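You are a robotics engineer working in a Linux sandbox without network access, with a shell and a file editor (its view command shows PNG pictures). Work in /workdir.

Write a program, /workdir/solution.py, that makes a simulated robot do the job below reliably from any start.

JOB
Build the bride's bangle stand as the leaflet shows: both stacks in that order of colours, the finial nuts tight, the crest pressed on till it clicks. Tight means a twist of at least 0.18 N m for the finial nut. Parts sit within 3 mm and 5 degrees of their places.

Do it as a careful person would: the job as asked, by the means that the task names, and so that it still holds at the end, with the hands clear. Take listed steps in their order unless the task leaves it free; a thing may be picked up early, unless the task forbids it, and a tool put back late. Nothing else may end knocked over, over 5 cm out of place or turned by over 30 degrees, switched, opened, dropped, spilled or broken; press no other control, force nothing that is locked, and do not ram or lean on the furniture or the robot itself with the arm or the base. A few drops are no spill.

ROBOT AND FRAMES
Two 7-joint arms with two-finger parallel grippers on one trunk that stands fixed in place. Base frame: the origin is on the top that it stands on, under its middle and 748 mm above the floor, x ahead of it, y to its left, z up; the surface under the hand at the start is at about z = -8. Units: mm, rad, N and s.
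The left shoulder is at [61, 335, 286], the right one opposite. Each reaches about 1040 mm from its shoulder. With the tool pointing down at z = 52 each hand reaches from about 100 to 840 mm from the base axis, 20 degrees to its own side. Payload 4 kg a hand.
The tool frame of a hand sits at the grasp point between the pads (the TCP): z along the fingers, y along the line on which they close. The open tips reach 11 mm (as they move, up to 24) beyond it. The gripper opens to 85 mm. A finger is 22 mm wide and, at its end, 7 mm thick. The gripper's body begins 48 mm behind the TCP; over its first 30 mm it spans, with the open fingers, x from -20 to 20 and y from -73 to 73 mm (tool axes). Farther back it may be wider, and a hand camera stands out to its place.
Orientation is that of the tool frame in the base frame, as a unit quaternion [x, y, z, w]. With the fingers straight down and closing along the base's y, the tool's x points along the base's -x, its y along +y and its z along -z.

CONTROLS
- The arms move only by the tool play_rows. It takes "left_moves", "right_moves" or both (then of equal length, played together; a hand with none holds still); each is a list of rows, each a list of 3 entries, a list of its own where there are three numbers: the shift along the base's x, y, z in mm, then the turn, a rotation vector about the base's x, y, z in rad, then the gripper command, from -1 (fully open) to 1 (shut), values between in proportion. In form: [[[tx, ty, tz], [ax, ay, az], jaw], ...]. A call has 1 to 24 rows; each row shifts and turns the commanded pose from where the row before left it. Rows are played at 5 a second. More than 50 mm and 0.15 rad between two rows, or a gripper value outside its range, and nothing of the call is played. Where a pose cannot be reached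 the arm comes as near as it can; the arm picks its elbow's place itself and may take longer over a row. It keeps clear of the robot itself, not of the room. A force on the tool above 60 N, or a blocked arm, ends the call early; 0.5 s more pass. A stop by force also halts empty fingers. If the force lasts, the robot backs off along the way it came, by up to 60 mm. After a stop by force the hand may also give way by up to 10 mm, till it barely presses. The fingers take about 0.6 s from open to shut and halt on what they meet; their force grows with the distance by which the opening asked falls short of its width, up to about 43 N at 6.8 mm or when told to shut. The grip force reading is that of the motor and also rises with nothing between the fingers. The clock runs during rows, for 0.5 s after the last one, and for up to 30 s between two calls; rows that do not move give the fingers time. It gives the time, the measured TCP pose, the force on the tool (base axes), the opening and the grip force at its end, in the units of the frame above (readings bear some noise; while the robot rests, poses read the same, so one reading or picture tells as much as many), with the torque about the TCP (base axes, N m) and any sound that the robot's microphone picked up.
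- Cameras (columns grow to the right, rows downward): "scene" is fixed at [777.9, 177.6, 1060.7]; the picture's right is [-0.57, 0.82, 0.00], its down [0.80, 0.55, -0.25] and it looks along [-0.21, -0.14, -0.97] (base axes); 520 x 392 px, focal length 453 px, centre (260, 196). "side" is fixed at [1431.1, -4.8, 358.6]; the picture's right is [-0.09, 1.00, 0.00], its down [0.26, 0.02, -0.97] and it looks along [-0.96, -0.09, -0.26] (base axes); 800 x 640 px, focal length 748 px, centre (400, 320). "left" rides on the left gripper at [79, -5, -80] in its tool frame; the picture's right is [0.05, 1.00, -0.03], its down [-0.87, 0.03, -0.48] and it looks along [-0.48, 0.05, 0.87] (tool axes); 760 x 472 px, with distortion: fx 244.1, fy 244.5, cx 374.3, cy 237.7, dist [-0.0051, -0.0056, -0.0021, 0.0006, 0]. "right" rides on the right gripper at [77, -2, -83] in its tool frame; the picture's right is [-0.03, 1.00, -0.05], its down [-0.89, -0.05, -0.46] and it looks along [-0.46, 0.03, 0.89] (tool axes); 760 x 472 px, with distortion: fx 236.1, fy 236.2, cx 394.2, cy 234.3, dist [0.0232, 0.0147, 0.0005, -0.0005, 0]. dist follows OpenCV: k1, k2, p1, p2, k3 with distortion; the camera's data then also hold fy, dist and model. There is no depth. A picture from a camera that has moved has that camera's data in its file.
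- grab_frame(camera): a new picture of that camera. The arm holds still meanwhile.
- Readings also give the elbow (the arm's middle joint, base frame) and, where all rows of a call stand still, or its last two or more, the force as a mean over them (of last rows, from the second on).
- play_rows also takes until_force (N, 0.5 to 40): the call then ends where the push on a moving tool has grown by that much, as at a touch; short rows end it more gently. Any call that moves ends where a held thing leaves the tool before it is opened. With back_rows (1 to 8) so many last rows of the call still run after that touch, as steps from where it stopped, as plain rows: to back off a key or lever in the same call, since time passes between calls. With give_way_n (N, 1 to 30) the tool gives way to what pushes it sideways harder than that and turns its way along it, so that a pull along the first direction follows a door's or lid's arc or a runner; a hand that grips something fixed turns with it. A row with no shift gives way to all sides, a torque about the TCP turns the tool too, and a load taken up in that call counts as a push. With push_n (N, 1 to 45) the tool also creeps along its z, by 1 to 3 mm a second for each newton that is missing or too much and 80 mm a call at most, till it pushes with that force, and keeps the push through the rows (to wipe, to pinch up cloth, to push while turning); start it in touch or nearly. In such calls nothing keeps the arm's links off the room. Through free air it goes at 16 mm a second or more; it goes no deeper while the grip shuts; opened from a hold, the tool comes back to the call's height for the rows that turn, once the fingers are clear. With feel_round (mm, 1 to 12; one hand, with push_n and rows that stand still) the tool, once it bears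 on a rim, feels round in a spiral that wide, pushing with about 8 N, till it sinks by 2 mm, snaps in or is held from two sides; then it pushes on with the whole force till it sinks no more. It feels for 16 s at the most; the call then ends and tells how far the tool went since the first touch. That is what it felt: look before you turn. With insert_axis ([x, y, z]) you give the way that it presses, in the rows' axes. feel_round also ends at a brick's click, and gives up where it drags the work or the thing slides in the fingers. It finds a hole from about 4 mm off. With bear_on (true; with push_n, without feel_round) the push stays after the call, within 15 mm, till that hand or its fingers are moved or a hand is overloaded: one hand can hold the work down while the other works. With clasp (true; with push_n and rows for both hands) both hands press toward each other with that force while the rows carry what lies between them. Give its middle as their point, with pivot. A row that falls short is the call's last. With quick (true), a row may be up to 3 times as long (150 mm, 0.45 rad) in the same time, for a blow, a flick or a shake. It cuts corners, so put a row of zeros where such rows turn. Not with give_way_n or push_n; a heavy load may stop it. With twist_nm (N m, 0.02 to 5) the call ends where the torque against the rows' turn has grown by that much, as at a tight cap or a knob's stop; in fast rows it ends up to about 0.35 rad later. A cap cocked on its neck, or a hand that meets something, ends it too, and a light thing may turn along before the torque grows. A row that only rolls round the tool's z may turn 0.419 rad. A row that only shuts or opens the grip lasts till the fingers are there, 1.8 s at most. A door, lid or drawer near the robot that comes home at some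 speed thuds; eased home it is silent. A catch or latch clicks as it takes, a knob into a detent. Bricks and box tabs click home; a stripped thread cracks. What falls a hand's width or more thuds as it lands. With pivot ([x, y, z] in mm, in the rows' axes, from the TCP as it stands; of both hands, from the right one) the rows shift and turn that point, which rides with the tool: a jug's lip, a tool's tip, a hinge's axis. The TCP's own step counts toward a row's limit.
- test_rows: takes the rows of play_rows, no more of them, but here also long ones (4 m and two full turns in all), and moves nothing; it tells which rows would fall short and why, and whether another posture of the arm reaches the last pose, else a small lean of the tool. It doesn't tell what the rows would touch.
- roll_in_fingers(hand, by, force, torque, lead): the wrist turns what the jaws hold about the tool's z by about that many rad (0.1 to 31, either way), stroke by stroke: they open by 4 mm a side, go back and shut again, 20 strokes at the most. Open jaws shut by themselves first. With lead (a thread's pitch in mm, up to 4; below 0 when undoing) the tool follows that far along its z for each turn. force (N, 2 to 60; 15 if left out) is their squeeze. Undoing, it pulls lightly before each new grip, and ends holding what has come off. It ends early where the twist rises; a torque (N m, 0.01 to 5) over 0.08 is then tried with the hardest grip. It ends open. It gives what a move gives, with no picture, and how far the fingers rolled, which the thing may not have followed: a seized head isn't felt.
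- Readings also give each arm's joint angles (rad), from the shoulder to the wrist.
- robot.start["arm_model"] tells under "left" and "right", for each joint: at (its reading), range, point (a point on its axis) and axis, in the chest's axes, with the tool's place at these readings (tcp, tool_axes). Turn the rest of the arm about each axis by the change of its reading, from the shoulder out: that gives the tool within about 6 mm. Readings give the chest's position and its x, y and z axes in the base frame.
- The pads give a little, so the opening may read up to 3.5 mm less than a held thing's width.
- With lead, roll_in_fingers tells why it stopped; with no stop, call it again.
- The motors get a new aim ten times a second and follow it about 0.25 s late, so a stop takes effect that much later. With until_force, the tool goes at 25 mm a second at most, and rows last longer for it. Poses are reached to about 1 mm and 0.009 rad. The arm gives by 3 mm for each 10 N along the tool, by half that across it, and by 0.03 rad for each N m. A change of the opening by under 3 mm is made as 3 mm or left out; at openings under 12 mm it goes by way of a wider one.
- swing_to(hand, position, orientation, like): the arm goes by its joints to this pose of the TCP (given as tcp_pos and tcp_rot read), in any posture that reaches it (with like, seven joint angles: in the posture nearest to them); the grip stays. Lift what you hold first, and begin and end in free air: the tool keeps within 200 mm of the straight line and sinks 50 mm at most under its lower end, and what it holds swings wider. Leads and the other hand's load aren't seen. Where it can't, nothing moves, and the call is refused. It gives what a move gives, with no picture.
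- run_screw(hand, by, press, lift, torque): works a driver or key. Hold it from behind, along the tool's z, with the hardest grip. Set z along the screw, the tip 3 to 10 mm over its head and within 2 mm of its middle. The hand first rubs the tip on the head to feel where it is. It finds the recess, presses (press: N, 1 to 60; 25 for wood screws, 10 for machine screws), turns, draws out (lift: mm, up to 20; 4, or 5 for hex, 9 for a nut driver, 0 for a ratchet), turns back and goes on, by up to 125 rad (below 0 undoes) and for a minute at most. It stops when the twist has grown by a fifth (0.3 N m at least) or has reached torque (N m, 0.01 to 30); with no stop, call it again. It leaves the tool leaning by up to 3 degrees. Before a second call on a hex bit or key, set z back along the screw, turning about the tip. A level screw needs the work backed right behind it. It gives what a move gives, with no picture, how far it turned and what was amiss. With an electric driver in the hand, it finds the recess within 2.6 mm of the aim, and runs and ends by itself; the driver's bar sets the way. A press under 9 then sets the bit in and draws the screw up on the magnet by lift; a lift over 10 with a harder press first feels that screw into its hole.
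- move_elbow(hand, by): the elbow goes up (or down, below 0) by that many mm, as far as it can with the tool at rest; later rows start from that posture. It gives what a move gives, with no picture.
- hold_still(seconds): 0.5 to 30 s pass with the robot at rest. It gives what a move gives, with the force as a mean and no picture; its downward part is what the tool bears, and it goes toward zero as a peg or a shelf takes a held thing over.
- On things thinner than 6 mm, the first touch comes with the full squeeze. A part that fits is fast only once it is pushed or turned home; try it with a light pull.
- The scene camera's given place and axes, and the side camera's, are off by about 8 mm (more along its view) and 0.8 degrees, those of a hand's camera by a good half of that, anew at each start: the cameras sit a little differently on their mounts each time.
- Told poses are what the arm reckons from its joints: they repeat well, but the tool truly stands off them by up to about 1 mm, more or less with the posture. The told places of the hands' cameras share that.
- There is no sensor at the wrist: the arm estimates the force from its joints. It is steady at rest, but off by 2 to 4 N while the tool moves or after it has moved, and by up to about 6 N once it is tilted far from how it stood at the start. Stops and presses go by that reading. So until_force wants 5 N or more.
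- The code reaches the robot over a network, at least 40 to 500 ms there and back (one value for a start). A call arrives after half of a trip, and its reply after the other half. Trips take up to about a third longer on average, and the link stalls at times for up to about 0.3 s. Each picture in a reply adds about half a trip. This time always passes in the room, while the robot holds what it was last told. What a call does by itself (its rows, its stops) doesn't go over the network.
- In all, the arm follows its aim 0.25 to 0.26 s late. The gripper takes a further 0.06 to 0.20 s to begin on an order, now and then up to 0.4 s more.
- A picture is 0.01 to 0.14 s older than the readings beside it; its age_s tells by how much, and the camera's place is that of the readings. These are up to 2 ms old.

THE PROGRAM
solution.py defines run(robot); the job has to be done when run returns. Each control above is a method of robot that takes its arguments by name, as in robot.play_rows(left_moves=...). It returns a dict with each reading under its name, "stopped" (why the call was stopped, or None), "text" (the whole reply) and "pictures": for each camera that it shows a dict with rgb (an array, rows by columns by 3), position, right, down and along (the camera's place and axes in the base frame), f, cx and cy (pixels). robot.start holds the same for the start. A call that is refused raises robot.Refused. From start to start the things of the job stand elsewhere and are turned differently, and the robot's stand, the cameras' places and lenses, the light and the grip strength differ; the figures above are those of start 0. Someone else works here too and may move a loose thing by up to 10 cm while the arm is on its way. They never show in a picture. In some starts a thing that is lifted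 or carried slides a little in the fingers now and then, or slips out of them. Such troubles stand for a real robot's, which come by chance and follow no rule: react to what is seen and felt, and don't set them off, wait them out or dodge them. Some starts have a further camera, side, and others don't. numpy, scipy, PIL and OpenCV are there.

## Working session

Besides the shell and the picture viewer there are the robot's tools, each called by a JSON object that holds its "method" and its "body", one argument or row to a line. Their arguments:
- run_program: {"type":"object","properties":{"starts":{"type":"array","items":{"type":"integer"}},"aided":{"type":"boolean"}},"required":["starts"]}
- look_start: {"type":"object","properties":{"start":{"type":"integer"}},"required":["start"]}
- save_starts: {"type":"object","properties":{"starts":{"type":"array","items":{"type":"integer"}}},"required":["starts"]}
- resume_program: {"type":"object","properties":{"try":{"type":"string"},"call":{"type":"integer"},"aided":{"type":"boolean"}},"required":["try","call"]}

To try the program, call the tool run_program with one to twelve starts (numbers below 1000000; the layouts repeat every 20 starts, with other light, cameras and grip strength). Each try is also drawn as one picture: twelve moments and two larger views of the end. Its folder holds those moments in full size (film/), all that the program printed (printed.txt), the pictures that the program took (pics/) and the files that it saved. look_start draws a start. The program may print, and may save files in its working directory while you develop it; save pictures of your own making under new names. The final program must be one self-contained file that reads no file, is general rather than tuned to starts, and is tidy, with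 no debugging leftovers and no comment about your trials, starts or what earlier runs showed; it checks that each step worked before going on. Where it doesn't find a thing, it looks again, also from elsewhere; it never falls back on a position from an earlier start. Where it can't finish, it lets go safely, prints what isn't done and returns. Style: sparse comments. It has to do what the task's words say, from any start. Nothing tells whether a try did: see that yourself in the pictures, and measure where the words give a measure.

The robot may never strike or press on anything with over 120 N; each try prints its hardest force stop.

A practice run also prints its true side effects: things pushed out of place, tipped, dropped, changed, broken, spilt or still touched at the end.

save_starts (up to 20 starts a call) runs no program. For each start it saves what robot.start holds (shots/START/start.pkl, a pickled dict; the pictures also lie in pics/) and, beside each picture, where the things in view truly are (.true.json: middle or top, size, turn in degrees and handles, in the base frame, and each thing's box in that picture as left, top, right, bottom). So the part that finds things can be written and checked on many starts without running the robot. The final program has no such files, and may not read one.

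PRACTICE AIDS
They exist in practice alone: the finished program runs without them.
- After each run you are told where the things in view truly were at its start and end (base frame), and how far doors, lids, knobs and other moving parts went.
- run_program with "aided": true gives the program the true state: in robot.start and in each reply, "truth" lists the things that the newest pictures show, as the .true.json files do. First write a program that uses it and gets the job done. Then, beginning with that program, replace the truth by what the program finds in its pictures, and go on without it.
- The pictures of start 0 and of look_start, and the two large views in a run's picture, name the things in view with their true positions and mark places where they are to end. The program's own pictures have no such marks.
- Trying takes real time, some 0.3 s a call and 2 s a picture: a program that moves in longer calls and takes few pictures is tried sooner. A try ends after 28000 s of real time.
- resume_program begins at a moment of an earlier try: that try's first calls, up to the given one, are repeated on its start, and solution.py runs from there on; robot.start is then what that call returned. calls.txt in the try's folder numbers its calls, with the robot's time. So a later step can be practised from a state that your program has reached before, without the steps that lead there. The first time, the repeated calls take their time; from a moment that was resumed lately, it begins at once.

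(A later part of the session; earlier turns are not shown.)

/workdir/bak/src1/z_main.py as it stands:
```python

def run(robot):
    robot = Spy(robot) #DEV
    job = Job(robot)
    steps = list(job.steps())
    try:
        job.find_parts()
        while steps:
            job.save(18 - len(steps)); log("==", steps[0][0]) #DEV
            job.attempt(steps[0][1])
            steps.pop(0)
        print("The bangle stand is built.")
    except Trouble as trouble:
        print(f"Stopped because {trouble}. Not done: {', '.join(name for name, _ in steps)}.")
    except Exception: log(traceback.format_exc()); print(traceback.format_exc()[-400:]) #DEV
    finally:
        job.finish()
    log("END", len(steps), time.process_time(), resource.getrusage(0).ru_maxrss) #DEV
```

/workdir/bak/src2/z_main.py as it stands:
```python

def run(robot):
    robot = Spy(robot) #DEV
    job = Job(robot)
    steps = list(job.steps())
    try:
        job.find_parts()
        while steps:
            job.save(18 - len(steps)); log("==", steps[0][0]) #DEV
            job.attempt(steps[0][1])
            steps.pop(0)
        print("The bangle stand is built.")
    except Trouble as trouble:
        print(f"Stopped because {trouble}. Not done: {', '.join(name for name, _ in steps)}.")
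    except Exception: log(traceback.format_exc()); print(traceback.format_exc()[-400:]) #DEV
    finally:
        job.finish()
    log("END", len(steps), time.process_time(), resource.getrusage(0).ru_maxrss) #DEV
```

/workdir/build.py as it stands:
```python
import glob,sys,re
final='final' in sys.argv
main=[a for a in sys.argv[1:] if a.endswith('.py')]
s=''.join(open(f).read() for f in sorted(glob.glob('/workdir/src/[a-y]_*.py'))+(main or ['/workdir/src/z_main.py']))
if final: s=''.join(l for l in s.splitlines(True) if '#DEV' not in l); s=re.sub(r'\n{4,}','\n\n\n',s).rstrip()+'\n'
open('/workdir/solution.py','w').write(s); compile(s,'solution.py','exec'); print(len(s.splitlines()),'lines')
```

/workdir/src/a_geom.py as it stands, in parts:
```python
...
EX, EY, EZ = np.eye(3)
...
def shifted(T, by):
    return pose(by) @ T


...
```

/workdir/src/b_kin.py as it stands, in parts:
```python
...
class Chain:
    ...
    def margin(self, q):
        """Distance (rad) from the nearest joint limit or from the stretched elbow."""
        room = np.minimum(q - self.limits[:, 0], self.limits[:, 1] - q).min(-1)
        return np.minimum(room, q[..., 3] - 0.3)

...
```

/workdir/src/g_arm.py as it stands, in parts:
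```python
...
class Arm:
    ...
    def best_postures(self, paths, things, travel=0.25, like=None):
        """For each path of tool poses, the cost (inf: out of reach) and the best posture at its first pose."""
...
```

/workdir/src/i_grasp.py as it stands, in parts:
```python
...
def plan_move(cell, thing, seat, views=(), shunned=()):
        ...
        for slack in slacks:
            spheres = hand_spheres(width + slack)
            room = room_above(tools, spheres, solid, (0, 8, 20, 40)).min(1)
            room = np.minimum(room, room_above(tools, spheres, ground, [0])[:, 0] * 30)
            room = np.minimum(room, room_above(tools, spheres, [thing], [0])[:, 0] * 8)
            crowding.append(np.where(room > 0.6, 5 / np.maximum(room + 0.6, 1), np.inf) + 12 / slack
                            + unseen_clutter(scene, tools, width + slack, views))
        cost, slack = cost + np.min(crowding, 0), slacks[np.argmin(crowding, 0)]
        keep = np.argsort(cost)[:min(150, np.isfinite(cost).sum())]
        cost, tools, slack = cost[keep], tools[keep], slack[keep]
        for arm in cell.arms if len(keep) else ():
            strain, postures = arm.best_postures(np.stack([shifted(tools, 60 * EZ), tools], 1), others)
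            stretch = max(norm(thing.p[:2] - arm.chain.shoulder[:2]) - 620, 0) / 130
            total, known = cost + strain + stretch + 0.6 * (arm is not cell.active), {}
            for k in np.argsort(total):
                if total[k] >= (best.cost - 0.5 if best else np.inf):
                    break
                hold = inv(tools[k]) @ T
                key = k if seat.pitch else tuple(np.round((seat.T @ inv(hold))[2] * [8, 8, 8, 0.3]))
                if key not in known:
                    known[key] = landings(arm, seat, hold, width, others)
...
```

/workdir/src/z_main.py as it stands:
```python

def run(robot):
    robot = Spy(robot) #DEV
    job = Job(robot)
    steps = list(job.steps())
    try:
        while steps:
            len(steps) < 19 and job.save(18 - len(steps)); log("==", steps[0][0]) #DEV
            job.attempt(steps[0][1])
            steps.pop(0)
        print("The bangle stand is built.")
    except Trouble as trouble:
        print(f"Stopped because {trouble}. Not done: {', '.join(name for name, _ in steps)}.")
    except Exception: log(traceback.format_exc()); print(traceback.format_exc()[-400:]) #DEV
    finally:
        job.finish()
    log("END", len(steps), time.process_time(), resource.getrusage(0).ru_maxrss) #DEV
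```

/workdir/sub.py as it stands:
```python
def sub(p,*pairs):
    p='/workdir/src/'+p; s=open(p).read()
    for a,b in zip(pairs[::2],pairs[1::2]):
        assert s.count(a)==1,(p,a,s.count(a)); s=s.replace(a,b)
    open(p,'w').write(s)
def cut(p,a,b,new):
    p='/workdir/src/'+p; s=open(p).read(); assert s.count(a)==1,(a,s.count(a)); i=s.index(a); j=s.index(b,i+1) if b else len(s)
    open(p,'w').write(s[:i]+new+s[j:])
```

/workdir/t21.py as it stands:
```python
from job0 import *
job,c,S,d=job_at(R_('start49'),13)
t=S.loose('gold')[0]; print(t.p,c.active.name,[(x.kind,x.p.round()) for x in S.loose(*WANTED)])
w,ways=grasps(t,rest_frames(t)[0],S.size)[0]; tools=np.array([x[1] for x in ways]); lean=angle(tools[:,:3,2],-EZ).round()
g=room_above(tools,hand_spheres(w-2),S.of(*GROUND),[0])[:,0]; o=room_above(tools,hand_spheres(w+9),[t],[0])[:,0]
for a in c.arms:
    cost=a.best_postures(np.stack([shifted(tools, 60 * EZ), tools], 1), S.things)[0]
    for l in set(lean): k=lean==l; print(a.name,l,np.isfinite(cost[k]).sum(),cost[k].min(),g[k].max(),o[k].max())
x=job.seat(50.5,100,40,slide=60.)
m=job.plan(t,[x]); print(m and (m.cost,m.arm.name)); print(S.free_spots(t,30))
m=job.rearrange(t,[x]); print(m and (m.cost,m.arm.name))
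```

```bash
cd /workdir && sed -n 330,660p src/f_scene.py; cat dry.py
```

```text
        views = best_views(T[:3, 3], [view for view in views if unit(view.eye - T[:3, 3]) @ normal > 0.35], 8)
        across = apply(inv(T), points)[:, 0]
        shifts = grid(span(12, 1.2), span(15, 1.2), [0]) @ T[:3, :3].T
        tried = []
        for size in (0.975, 1.0, 1.025):
            sheet = make_sheet(size)
            for x in span(216, 24):
                if np.mean(abs(across - x) < LEAFLET_HALF[0] + 15) > 0.93:
                    tried.append((size, Thing("leaflet", sheet, T @ pose(x * EX), berth=3.0)))
                    search(tried[-1][1], views[:5], UPRIGHT, shifts)
        if not tried:
            raise Trouble("the leaflet is not in sight")
        size, leaflet = max(tried, key=lambda trial: trial[1].quality)
        for _ in range(2):
            size *= fit(leaflet, views, SIZED, stiffness=[0.02, 0.02, 0.3, 100, 50, 300, 1])
            leaflet.body = make_sheet(size)
        log("leaflet", leaflet.p, leaflet.axis, size, leaflet.quality, len(points)) #DEV
        self.leaflet = leaflet
        self.things += [leaflet, make_easel(leaflet, self.level)]

    def icon_places(self):
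        return apply(self.leaflet.T, np.insert(LEAFLET_ICONS, 2, 0, 1) * self.leaflet.body.bounds.high[0] / LEAFLET_HALF[0])

    def read_icon(self, place, views):
        """The hue of the bangle that the leaflet shows at that place, or None."""
        axes = self.leaflet.T[:3, :3].T
        patch = place + grid(span(8, 0.5), span(4.5, 0.5), [0]) @ axes
        paper = place + grid(np.arange(-48, -22, 2), span(5, 1), [0]) @ axes
        facing = [view for view in views if angle(view.eye - place, axes[2]) < 60 and norm(view.eye - place) < 310]
        for view in best_views(place, facing, 3):
            (icon, seen), (white, shown) = (view.sample(view.project(points)[None]) for points in (patch, paper))
            if seen.all() and shown.all():
                white = np.median(white[0], 0)
                h = hues(icon[0], view.cast if white.max() > 248 else np.log(white + 10))
                warm, yellow, _ = np.median(h[h[:, 2] < np.percentile(h[:, 2], 55)], 0)
                log("icon", np.array([warm, yellow]), white, norm(view.eye - place)) #DEV
                return warm, yellow
        return None

    def felt_spots(self, views):
        """Places where the trays' felt shows inside bangles."""
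        plan = Plan(views, self.level + 19, *AREA, 2.0, self.screens())
        rings = plan.sweep(self.kit["red"], UPRIGHT, ~plan.footprint(self.of("leaflet", "robot"), 20), 9, 0.2)
        if len(rings) < 3:
            raise Trouble("the bangles are not in sight")
        return np.concatenate([T[:3, 3] - 11 * EZ + 8 * circle(6) for T in rings])

    def locate_base(self, views, low=AREA[0], high=AREA[1]):
        plan = Plan(views, self.level + 18, low, high, 2.0, [t for t in self.screens() if t not in self.fitted])
        free = ~plan.footprint(self.of("leaflet", "easel", "robot"), 30)
        found = [Thing("base", self.kit["base"], T, berth=1.0) for T in plan.sweep(self.kit["base"], yaws(3, 180), free, 3, 0.1)]
        for base in found:
            base.T[2, 3] = self.level
            search(base, self.views_of(base, views, 6) or views, [turn(EZ, a) for a in span(3, 1)],
                   grid(span(5, 1.25), span(5, 1.25), [0] if self.base else span(9, 3)))
        if not found:
            raise Trouble("the stand's base is not in sight")
        return max(found, key=lambda base: base.quality)

    def move_base(self, T):
        for thing in self.fitted:
            thing.T = T @ inv(self.base.T) @ thing.T
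        self.base.T = T

    def follow_base(self, views, guess=None):
        """Refits the base with all that is on it; False if the views do not show it there."""
        before = self.base.T
        if guess:
            self.move_base(min(guess.T, guess.T @ HALF_TURN, key=lambda T: gap(T, before)[1]))
        others = [thing for thing in self.things if thing is not self.base]
        trial = Thing("base", self.base.body, self.base.T)
        search(trial, views, [turn(EZ, a) for a in span(4.5, 1.5)], grid(span(6, 1), span(6, 1), [0]), others)
        fit(trial, views, LEVEL, others, (3, 2, 1.5), (0.02, 0.02, 1.0, 0.02))
        log("   base", trial.quality, trial.p - before[:3, 3], gap(trial.T, before)[1]) #DEV
        found = trial.quality > LEAST_QUALITY["base"]
        self.move_base(trial.T if found else before)
        return found

    def measure_base(self, views):
        """Takes the kit's size and the table's height from the base."""
        for _ in range(3):
            self.resize(self.size * fit(self.base, views, SIZED[[0, 1, 2, 5, 6]], self.things))
        self.table.T = pose(self.base.p * EZ)
        for thing in self.of("tray", "easel"):
            thing.T[2, 3] = self.level

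    def woodiness(self, h):
        """Where the hues lie from felt (0) to table top (1), and whether they are like either."""
        h = from_felt(h)
        share = h @ self.wood / (self.wood @ self.wood)
        return share, norm(h - share[..., None] * self.wood) < 0.16 + 0.3 * np.maximum(-h[..., 2], 0)

    def clutter(self, points, views):
        """Which points on the ground show something else than felt or table top in all views."""
        plain, shown = False, False
        for view in views:
            colours, seen = view.sample(view.project(points))
            plain, shown = plain | (seen & self.woodiness(hues(colours, view.cast))[1]), shown | seen
        return shown & ~plain

    def find_trays(self, plan):
        """Finds both trays as felt amid wood, and outlines the table top."""
        h = cv2.GaussianBlur(hues(plan.rgb), (0, 0), 0.7)
        beside = from_felt(h[plan.footprint([self.base], 70) & ~plan.footprint([self.base], 20) & (plan.open > 0)])
        self.wood = np.median(beside[norm(beside) > 0.2], 0)
        share, plain = self.woodiness(h)
        plain &= plan.open > 0
        felt = np.float32(np.clip((0.4 - share) / 0.25, -1, 1) * plain)
        labels, _ = ndimage.label(ndimage.binary_opening(plain & (share > 0.7), iterations=5))
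        top = np.isin(labels, labels[plan.footprint([self.base], 250) & (labels > 0)])
        for _ in range(2):
            middle, degrees, half = best_rectangle(felt, plan.project(self.base.p), TRAY_HALF * self.size / plan.step)
            T = pose(np.append(plan.place(middle), self.level), turn(EZ, degrees))
            tray = Thing("tray", Body(Prism(rectangle(*half * plan.step + 4.5), 0, TRAY_HEIGHT)), T)
            inside = plan.footprint([tray], 1)
            log("tray", T[:2, 3], degrees, half * plan.step / self.size, felt[inside].mean()) #DEV
            if felt[inside].mean() > 0.3:
                self.things.append(tray)
            felt[inside] = -1
        top |= plan.footprint(self.of("tray", "base"), 40)
        self.top = plan.place(cv2.convexHull(np.argwhere(top)[:, ::-1].astype(np.int32))[:, 0])

    def cells(self, low, high, top, step):
        return np.stack(np.meshgrid(np.arange(low[0], high[0], step), np.arange(low[1], high[1], step),
                                    self.level + np.arange(step, top, step), indexing="ij"), -1)

    def roll_guesses(self, views, low, high):
        cells = self.cells(low, high, 125, 9.0)
        votes, count = 0.0, 0.0
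        for view in views:
            velvet = is_velvet(hues(cv2.blur(view.rgb, (3, 3)), view.cast)).astype(np.float32)
            velvet, seen = view.sample(view.project(cells.reshape(len(cells), -1, 3)), velvet)
            weight = seen / norm(cells.reshape(len(cells), -1, 3) - view.eye) ** 4
            votes, count = votes + np.stack([velvet * weight, velvet * seen]), count + weight
        solid = ((votes[0] > 0.62 * count) & (votes[1] > 1.5)).reshape(cells.shape[:3])
        for roll in self.of("roll"):
            solid[solid] = roll.distance(cells[solid]) > 10
        return [pose(middle) for middle in blob_middles(cells, solid, 30, 4)]

    def stray_bangles(self, colour, views, low, high):
        """Rough poses, however tilted, at which the views show a bangle's colour that nothing known accounts for."""
        def support(points):
            flat, total = points.reshape(len(points), -1, 3), 0.0
            for view, mask in zip(views, masks):
                votes, seen = view.sample(view.project(flat), mask)
                total = total + votes * (seen * np.minimum(260 / norm(flat - view.eye), 1) ** 4)[..., None]
            return (total[..., 0] / (total[..., 1] + 0.6)).reshape(points.shape[:-1])

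        masks, poses = [], []
        for view in views:
            h, clear = hues(cv2.blur(view.rgb, (2, 2)), view.cast), view.open.copy()
            for thing in self.of("leaflet", "robot", "base", *WANTED):
                for solid in thing.body.solids:
                    view.blot(clear, apply(thing.T, solid.corners()))
            own = view.open.copy()
            for thing in self.of("leaflet", "robot", colour, *(("nut", "crest") if colour == "gold" else ())):
                for solid in thing.body.solids:
                    view.blot(own, apply(thing.T, solid.corners()))
            odd = (norm(from_felt(h) - self.wood) > 0.13) & (norm(from_felt(h)) > 0.12) & ~is_velvet(h)
            shown = bangle_colours(h)[colour] & odd & (cv2.erode(own, np.ones((5, 5))) > 0)
            masks.append(np.float32(np.dstack([shown, shown | (clear > 0)])))
        cells = self.cells(low, high, 135, 6.0)
        density = ndimage.gaussian_filter(np.maximum(support(cells) - 0.5, 0), 2.5)
        band = np.concatenate([circle(18) * (RING_RADIUS - 2) + z * EZ for z in (-4, 4)]) * self.size
        turns = UPRIGHT + [R for tilt in range(15, 91, 15) for R in yaws(12, first=turn(EX, tilt))]
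        for middle in blob_middles(cells, density > max(0.5 * density.max(), 0.004), 5, 3):
            offsets = grid(*[span(57, 3)] * 3).reshape(39, 39, 39, 3)
            volume, shifts = support(middle + offsets), grid(*[span(8, 1)] * 3).astype(int)
            scores = [volume[tuple((shifts[:, None] + np.round(band @ R.T / 3).astype(int) + 19).T)].mean(0) for R in turns]
            k, j = np.unravel_index(np.argmax(scores), np.shape(scores))
            log("   stray", colour, middle + 3 * shifts[j], turns[k][:, 2], np.max(scores), density.max()) #DEV
            if np.max(scores) > 0.3:
                poses.append(pose(middle + 3 * shifts[j], turns[k]))
        return poses

    def foot(self, thing):
        """Height of the thing's lowest point over the table."""
        return apply(thing.T, thing.body.skin)[:, 2].min() - self.level

    def examine(self, kind, T, views):
        """Fits a thing of the kind near a guessed pose; None if the pictures do not bear it out."""
        def tipped(*spans):
            return [rotmat(thing.T[:3, :3] @ w) for w in grid(*spans)]

        def search_near(turns, others=()):
            step = max(0.8, norm(views[0].eye - thing.p) / 300)
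            heights = np.arange(max(-1.0 - self.foot(thing), -9), max(-self.foot(thing), 0) + 9, 2 * step)
            search(thing, views, turns, grid(span(3.5, step), span(3.5, step), heights), others)

        thing = Thing(kind, self.kit["red" if kind == "ring" else kind], T)
        views = self.views_of(thing, views)
        if len(views) < 2:
            return None
        if kind == "roll":
            turns = UPRIGHT + [R for tilt in (45, 67, 90) for R in yaws(15, 180 if tilt == 90 else 360, turn(EX, tilt))]
            search(thing, views[:3], turns, grid(span(9, 3), span(9, 3), span(16, 4)))
            search_near(tipped(span(0.15, 0.075), span(0.15, 0.075), [0]))
        elif kind in ("nut", "crest") and abs(thing.axis[2]) < 0.8:
            search_near(yaws(20 if kind == "nut" else 180))
            search_near(tipped(span(0.25, 0.25), [0], span(0.25, 0.25) if kind == "crest" else [0]))
        elif kind == "bar":
            search_near([turn(np.cross(EZ, thing.T[:3, 0]), a) for a in span(8, 4)], self.things)
        else:
            tips = span(0.12, 0.12) if abs(thing.axis[2]) < 0.99 else [0]
            search_near(tipped(tips, tips, [0]), self.things)
        if kind == "ring":
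            fit(thing, views, ROUND, self.things, (3, 2.5, 2))
            thing.kind = colour_name(surface_hues(thing, views, self.things))[0]
            thing.body = self.kit[thing.kind]
        self.refit(thing, views, (3, 2.5, 2, 1.5))
        return thing if self.plausible(thing, views) else None

    def refit(self, thing, views, reaches):
        """Fits the thing freely, and takes it to stand level if that suits the views as well."""
        fit(thing, views, FREEDOM.get(thing.kind, ROUND), self.things, reaches)
        if thing.kind == "bar" and self.shows_other_face(thing, views):
            thing.T = thing.T @ OTHER_END
            fit(thing, views, FREE, self.things, reaches)
        if abs(thing.axis[2]) > 0.95:
            free = thing.quality, thing.T
            thing.T = swung(thing.T, turn_onto(thing.axis, thing.axis * EZ), thing.middle)
            fit(thing, views, LEVEL if thing.kind in ("bar", "crest") else SHIFT, self.things, (2, 1.5))
            if thing.quality < free[0] - 0.025:
                thing.quality, thing.T = free

    def shows_other_face(self, bar, views):
        """Whether the bar's gilt flowers are on the other face than its pose says."""
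        flowers = np.concatenate([circle(8) * r + x * EX for x in (-POST_OFFSET / 2, POST_OFFSET / 2) for r in (3, 5, 6.5)])
        plain, doubt = grid([-39, -11, 11, 39], span(7, 1.75), [0]), 0.0
        for view in views:
            facing = unit(view.eye - bar.p) @ bar.axis
            face = bar.T @ pose(np.sign(facing) * self.size * BAR_HALF[2] * EZ)
            (gilt, seen), (wood, shown) = (view.sample(view.project(apply(face, self.size * spots))[None]) for spots in (flowers, plain))
            if abs(facing) > 0.15 and min(seen.mean(), shown.mean()) > 0.4:
                doubt += facing * (0.16 - (hues(gilt[seen]).mean(0) - hues(wood[shown]).mean(0))[1:].sum())
        return doubt > 0

    def overlaps(self, thing):
        solid = [other for other in self.things if other is not thing and other.kind not in GROUND]
        ring = thing.kind in COLOURS
        inner = thing.middle + (apply(thing.T, thing.body.skin) - thing.middle) * (1.0 if ring else 0.6)
        twins = [t for t in self.of(family(thing.kind)) if t is not thing and abs(t.middle[2] - thing.middle[2]) < 9]
        return (np.mean(clearance(inner[:, None], 0.0, solid, 5.0) < 0) > 0.2
                or any(norm(t.middle - thing.middle) < (45 if ring else 15) for t in twins))

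    def looks_right(self, thing, views, strictness=1.0):
        kind = family(thing.kind)
        h = surface_hues(thing, views, self.things)
        log("  seen", thing.kind, thing.middle, thing.axis, "q", thing.quality, "foot", apply(thing.T, thing.body.skin)[:, 2].min() - self.level, np.median(h, 0) if len(h) else 0, colour_name(h)[1], len(views)) #DEV
        if thing.quality < strictness * LEAST_QUALITY[kind] or len(h) < 10:
            return False
        warm, yellow, _ = np.median(h, 0)
        if kind == "ring":
            name, share = colour_name(h)
            return name == thing.kind and share > 0.25
        if kind == "roll":
            return is_velvet(h).mean() > 0.5
        if kind in ("nut", "crest"):
            return yellow > 0.17 and yellow > warm - 0.08
        return warm > 0.15 and yellow < warm + 0.15 and norm(from_felt(np.median(h, 0)) - self.wood) > 0.12

    def plausible(self, thing, views):
        foot = self.foot(thing)
        borne = foot < 30 or clearance(apply(thing.T, thing.body.skin)[None], 0.0, self.fitted)[0] < 4
        return self.looks_right(thing, views) and foot > -4.5 and borne and not self.overlaps(thing)

    def guesses(self, kind, views, plans, low, high, step):
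        if kind == "roll":
            return list(self.roll_guesses(views, low, high))
        poses = []
        for height, turns in RESTING[kind]:
            if height not in plans:
                plans.clear()
                plans[height] = Plan(views, self.level + height, low, high, step, self.screens())
            plan = plans[height]
            likely = ~plan.footprint([t for t in self.things if t.kind not in GROUND], 3) * (1 - 0.4 * plan.outside(self.top))
            if kind in ("nut", "crest"):
                h = hues(plan.rgb)
                brass = (h[..., 1] > 0.2) & (h[..., 1] > h[..., 0]) & (norm(from_felt(h) - self.wood) > 0.12)
                likely *= 0.7 + 0.8 * cv2.GaussianBlur(np.float32(brass), (0, 0), 6 / step)
            if kind == "crest":
                redness = h[..., 0] - h[..., 1]
                jewel = cv2.GaussianBlur(redness, (0, 0), 2.5 / step) - ndimage.grey_opening(redness, round(15 / step))
                likely *= 1 + 1.5 * ndimage.maximum_filter(np.clip(jewel / 0.15 - 1, 0, 1), round(20 / step))
            count = max(WANTED[kind] - len(self.of(kind)), 1) + 2
            poses += plan.sweep(self.kit["red" if kind == "ring" else kind], turns, likely, count, 0.2)
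        return poses

    def scan(self, views, kinds, low=AREA[0], high=AREA[1], step=1.5, hints=()):
        """Looks for things of the kinds that are not yet accounted for."""
        def adopt(kind, poses):
            found = [thing for thing in (self.examine(kind, T, views) for T in poses) if thing]
            for thing in sorted(found, key=lambda thing: -thing.quality):
                wanted = len(self.of(kind)) < WANTED[kind] or kind == "ring" and thing.quality > GOOD_QUALITY[kind]
                if wanted and not self.overlaps(thing):
                    self.things.append(thing)

        plans = {}
        for kind in (kind for kind in WANTED if kind in kinds):
            adopt(kind, [hint.T for hint in hints if family(hint.kind) == kind] + self.guesses(kind, views, plans, low, high, step))
        for colour in COLOURS if "ring" in kinds else ():
            if len(self.of(colour)) < 2 * PAIRS.count(colour):
                adopt("ring", self.stray_bangles(colour, views, np.maximum(low, self.top.min(0)), np.minimum(high, self.top.max(0))))

    def update(self, views, centre):
        """Refits the loose things round the centre, and looks for those that are not where they were."""
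        doubtful = []
        for thing in self.loose(*WANTED):
            seen = self.views_of(thing, views) if norm(thing.middle - centre) < 65 + thing.reach else []
            if len(seen) > 1:
                self.refit(thing, seen, (4, 3, 2, 1.5))
                if not self.looks_right(thing, seen) or thing.quality < GOOD_QUALITY[family(thing.kind)]:
                    self.things.remove(thing)
                    doubtful.append(thing)
        self.missing += self.recover(doubtful, views, centre, 180)

    def recover(self, lost, views, centre, reach):
        """Looks for lost things round the centre, and returns those that it does not find."""
        known = len(self.things)
        self.scan(views, [family(thing.kind) for thing in lost], centre[:2] - reach, centre[:2] + reach, 1.2, lost)
        lost = list(lost)
        for found in self.things[known:]:
            alike = [thing for thing in lost if thing.kind == found.kind]
            if alike:
                lost.remove(min(alike, key=lambda thing: norm(thing.middle - found.middle)))
        return lost


"""dry run of the whole job's motions on a saved scene, without vision"""
import dev
from fake import *
from dev import _D
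_D['f']=open('/tmp/log','w')
def dry(run):
    S,d=ck(run,0); F=Fake(0); F.start=d['start']; F.s={k:v for k,v in F.start.items() if k!='pictures'}; F.s.update(stopped=None,text='')
    chest=pose(F.start["chest position"], np.transpose(F.start["chest axes"])); F.ch={h:Chain(F.start['arm_model'][h],chest) for h in HANDS}
    job=Job(F); c=job.cell; play=F.play_rows; n={'swing':0,'noway':0}
    def play_rows(**k):
        r=play(**k)
        for a in c.arms:
            if a.load: r[a.name+'_width']=F.s[a.name+'_width']=job.move.width
        return r
    F.play_rows=play_rows; sw=F.swing_to
    def swing_to(**k): n['swing']+=1; return sw(**k)
    F.swing_to=swing_to
    for a in c.arms: a.line(pose((*a.T[:2,3],OVERHEAD),a.T[:3,:3]))
    c.active=c.arms[1]; nv=[len(c.overview(a)) for a in c.arms]
    load_scene(c.scene,d['scene']); job.order=['gold','red','white','green','red','gold']
    for k,t in enumerate(c.scene.of('white')[2:]): t.kind='gold'
    def look(a):
        v=View(F.start['pictures'][a.name]); v.remount(inv(v.told)@a.T@a.camera); return v
    Arm.look=look; c.scene.update=lambda *a:None; c.track_base=lambda *a:None; c.scene.looks_right=lambda *a:True; dev.fit=lambda *a,**k:1
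    grip=job.grip
    def g(move):
        sj=move.arm.set_jaws
        def s(o): sj(o); c.state[move.arm.name+'_width']=move.width
        move.arm.set_jaws=s
        try: grip(move)
        finally: del move.arm.set_jaws
    job.grip=g
    job.run_down=lambda *a:True; job.tighten=lambda *a:True; job.press_in=lambda arm,tool,seat:job.lower(arm,tool,5)<5
    out=[]; t0=time.time()
    for name,step in list(job.steps())[1:]:
        for k in range(3):
            try:
                if k: job.recover()
                step(); break
            except Trouble as e:
                out.append(f'{name}: {e}')
                if os.environ.get('DBG'): traceback.print_exc(limit=-3); tb=e.__traceback__; exec(open(os.environ['DBG']).read(),{**globals(),**locals()}); return
        else: break
    job.finish(); print(run,nv,n,round(F.s['t']),round(time.time()-t0),out,flush=True)
for r in sys.argv[1:]: dry(R_(r))
```

```bash
cd /workdir && cat > e10.py <<'EOF'
from sub import *
sub('src/i_grasp.py','''        keep = np.argsort(cost)[:min(150, np.isfinite(cost).sum())]
        cost, tools, slack = cost[keep], tools[keep], slack[keep]
        for arm in cell.arms if len(keep) else ():
            strain, postures = arm.best_postures(np.stack([shifted(tools, 60 * EZ), tools], 1), others)
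''','''        paths = np.stack([shifted(tools, 60 * EZ), tools], 1)
        for arm in cell.arms:
            in_reach = arm.chain.margin(arm.chain.postures(tools, (0, -40, 40))).max(1) > 0.09
            keep = [k for k in np.argsort(cost) if in_reach[k] and np.isfinite(cost[k])][:150]
            if not keep:
                continue
            strain, postures = np.full(len(tools), np.inf), np.zeros((len(tools), 7))
            strain[keep], postures[keep] = arm.best_postures(paths[keep], others)
''')
EOF
python3 e10.py && python3 build.py && time python3 t21.py 2>&1 | tail -8 && (python3 dry.py start49 & python3 dry.py start44; wait)
```

```text
Traceback (most recent call last):
  File "/workdir/e10.py", line 2, in <module>
    sub('src/i_grasp.py','''        keep = np.argsort(cost)[:min(150, np.isfinite(cost).sum())]
    ~~~^^^^^^^^^^^^^^^^^^^^^^^^^^^^^^^^^^^^^^^^^^^^^^^^^^^^^^^^^^^^^^^^^^^^^^^^^^^^^^^^^^^^^^^^
  File "/workdir/sub.py", line 2, in sub
    p='/workdir/src/'+p; s=open(p).read()
                           ~~~~^^^
FileNotFoundError: [Errno 2] No such file or directory: '/workdir/src/src/i_grasp.py'
```

```bash
cd /workdir && sed -i "s#'src/i_grasp.py'#'i_grasp.py'#" e10.py && python3 e10.py && python3 build.py && time python3 t21.py 2>&1 | tail -4 && (python3 dry.py start49 & python3 dry.py start44; wait)
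```

```text
2740 lines
right 14.0 0 inf 7.6327618572446205 4.530681210040296
(np.float64(6.525734371057822), 'left')
[array([645.01,  34.77,   2.06]), array([ 286.72, -161.42,    2.06]), array([ 341.01, -233.2 ,    2.06]), array([738.06,  10.94,   2.06])]
(np.float64(8.105979165724683), 'right')
013_start49 [8, 8] {'swing': 21, 'noway': 0} 759 61 []
013_start44 [8, 8] {'swing': 7, 'noway': 0} 730 75 []
real	0m17.025s
user	0m18.401s
sys	0m1.315s
```

```bash
cd /workdir && python3 build.py && tail -20 solution.py | head -8 && du -sh runs && df -h /workdir | tail -1 && free -m | head -2
```

```text
2740 lines
        if a.name == d['active']: c.active = a #DEV
    return job #DEV


def run(robot):
    robot = Spy(robot) #DEV
    job = Job(robot)
    steps = list(job.steps())
2.4G	runs
/dev/vda        252G  3.9G   78G   5% /
               total        used        free      shared  buff/cache   available
Mem:            3984         341        3468          13         411        3643
```

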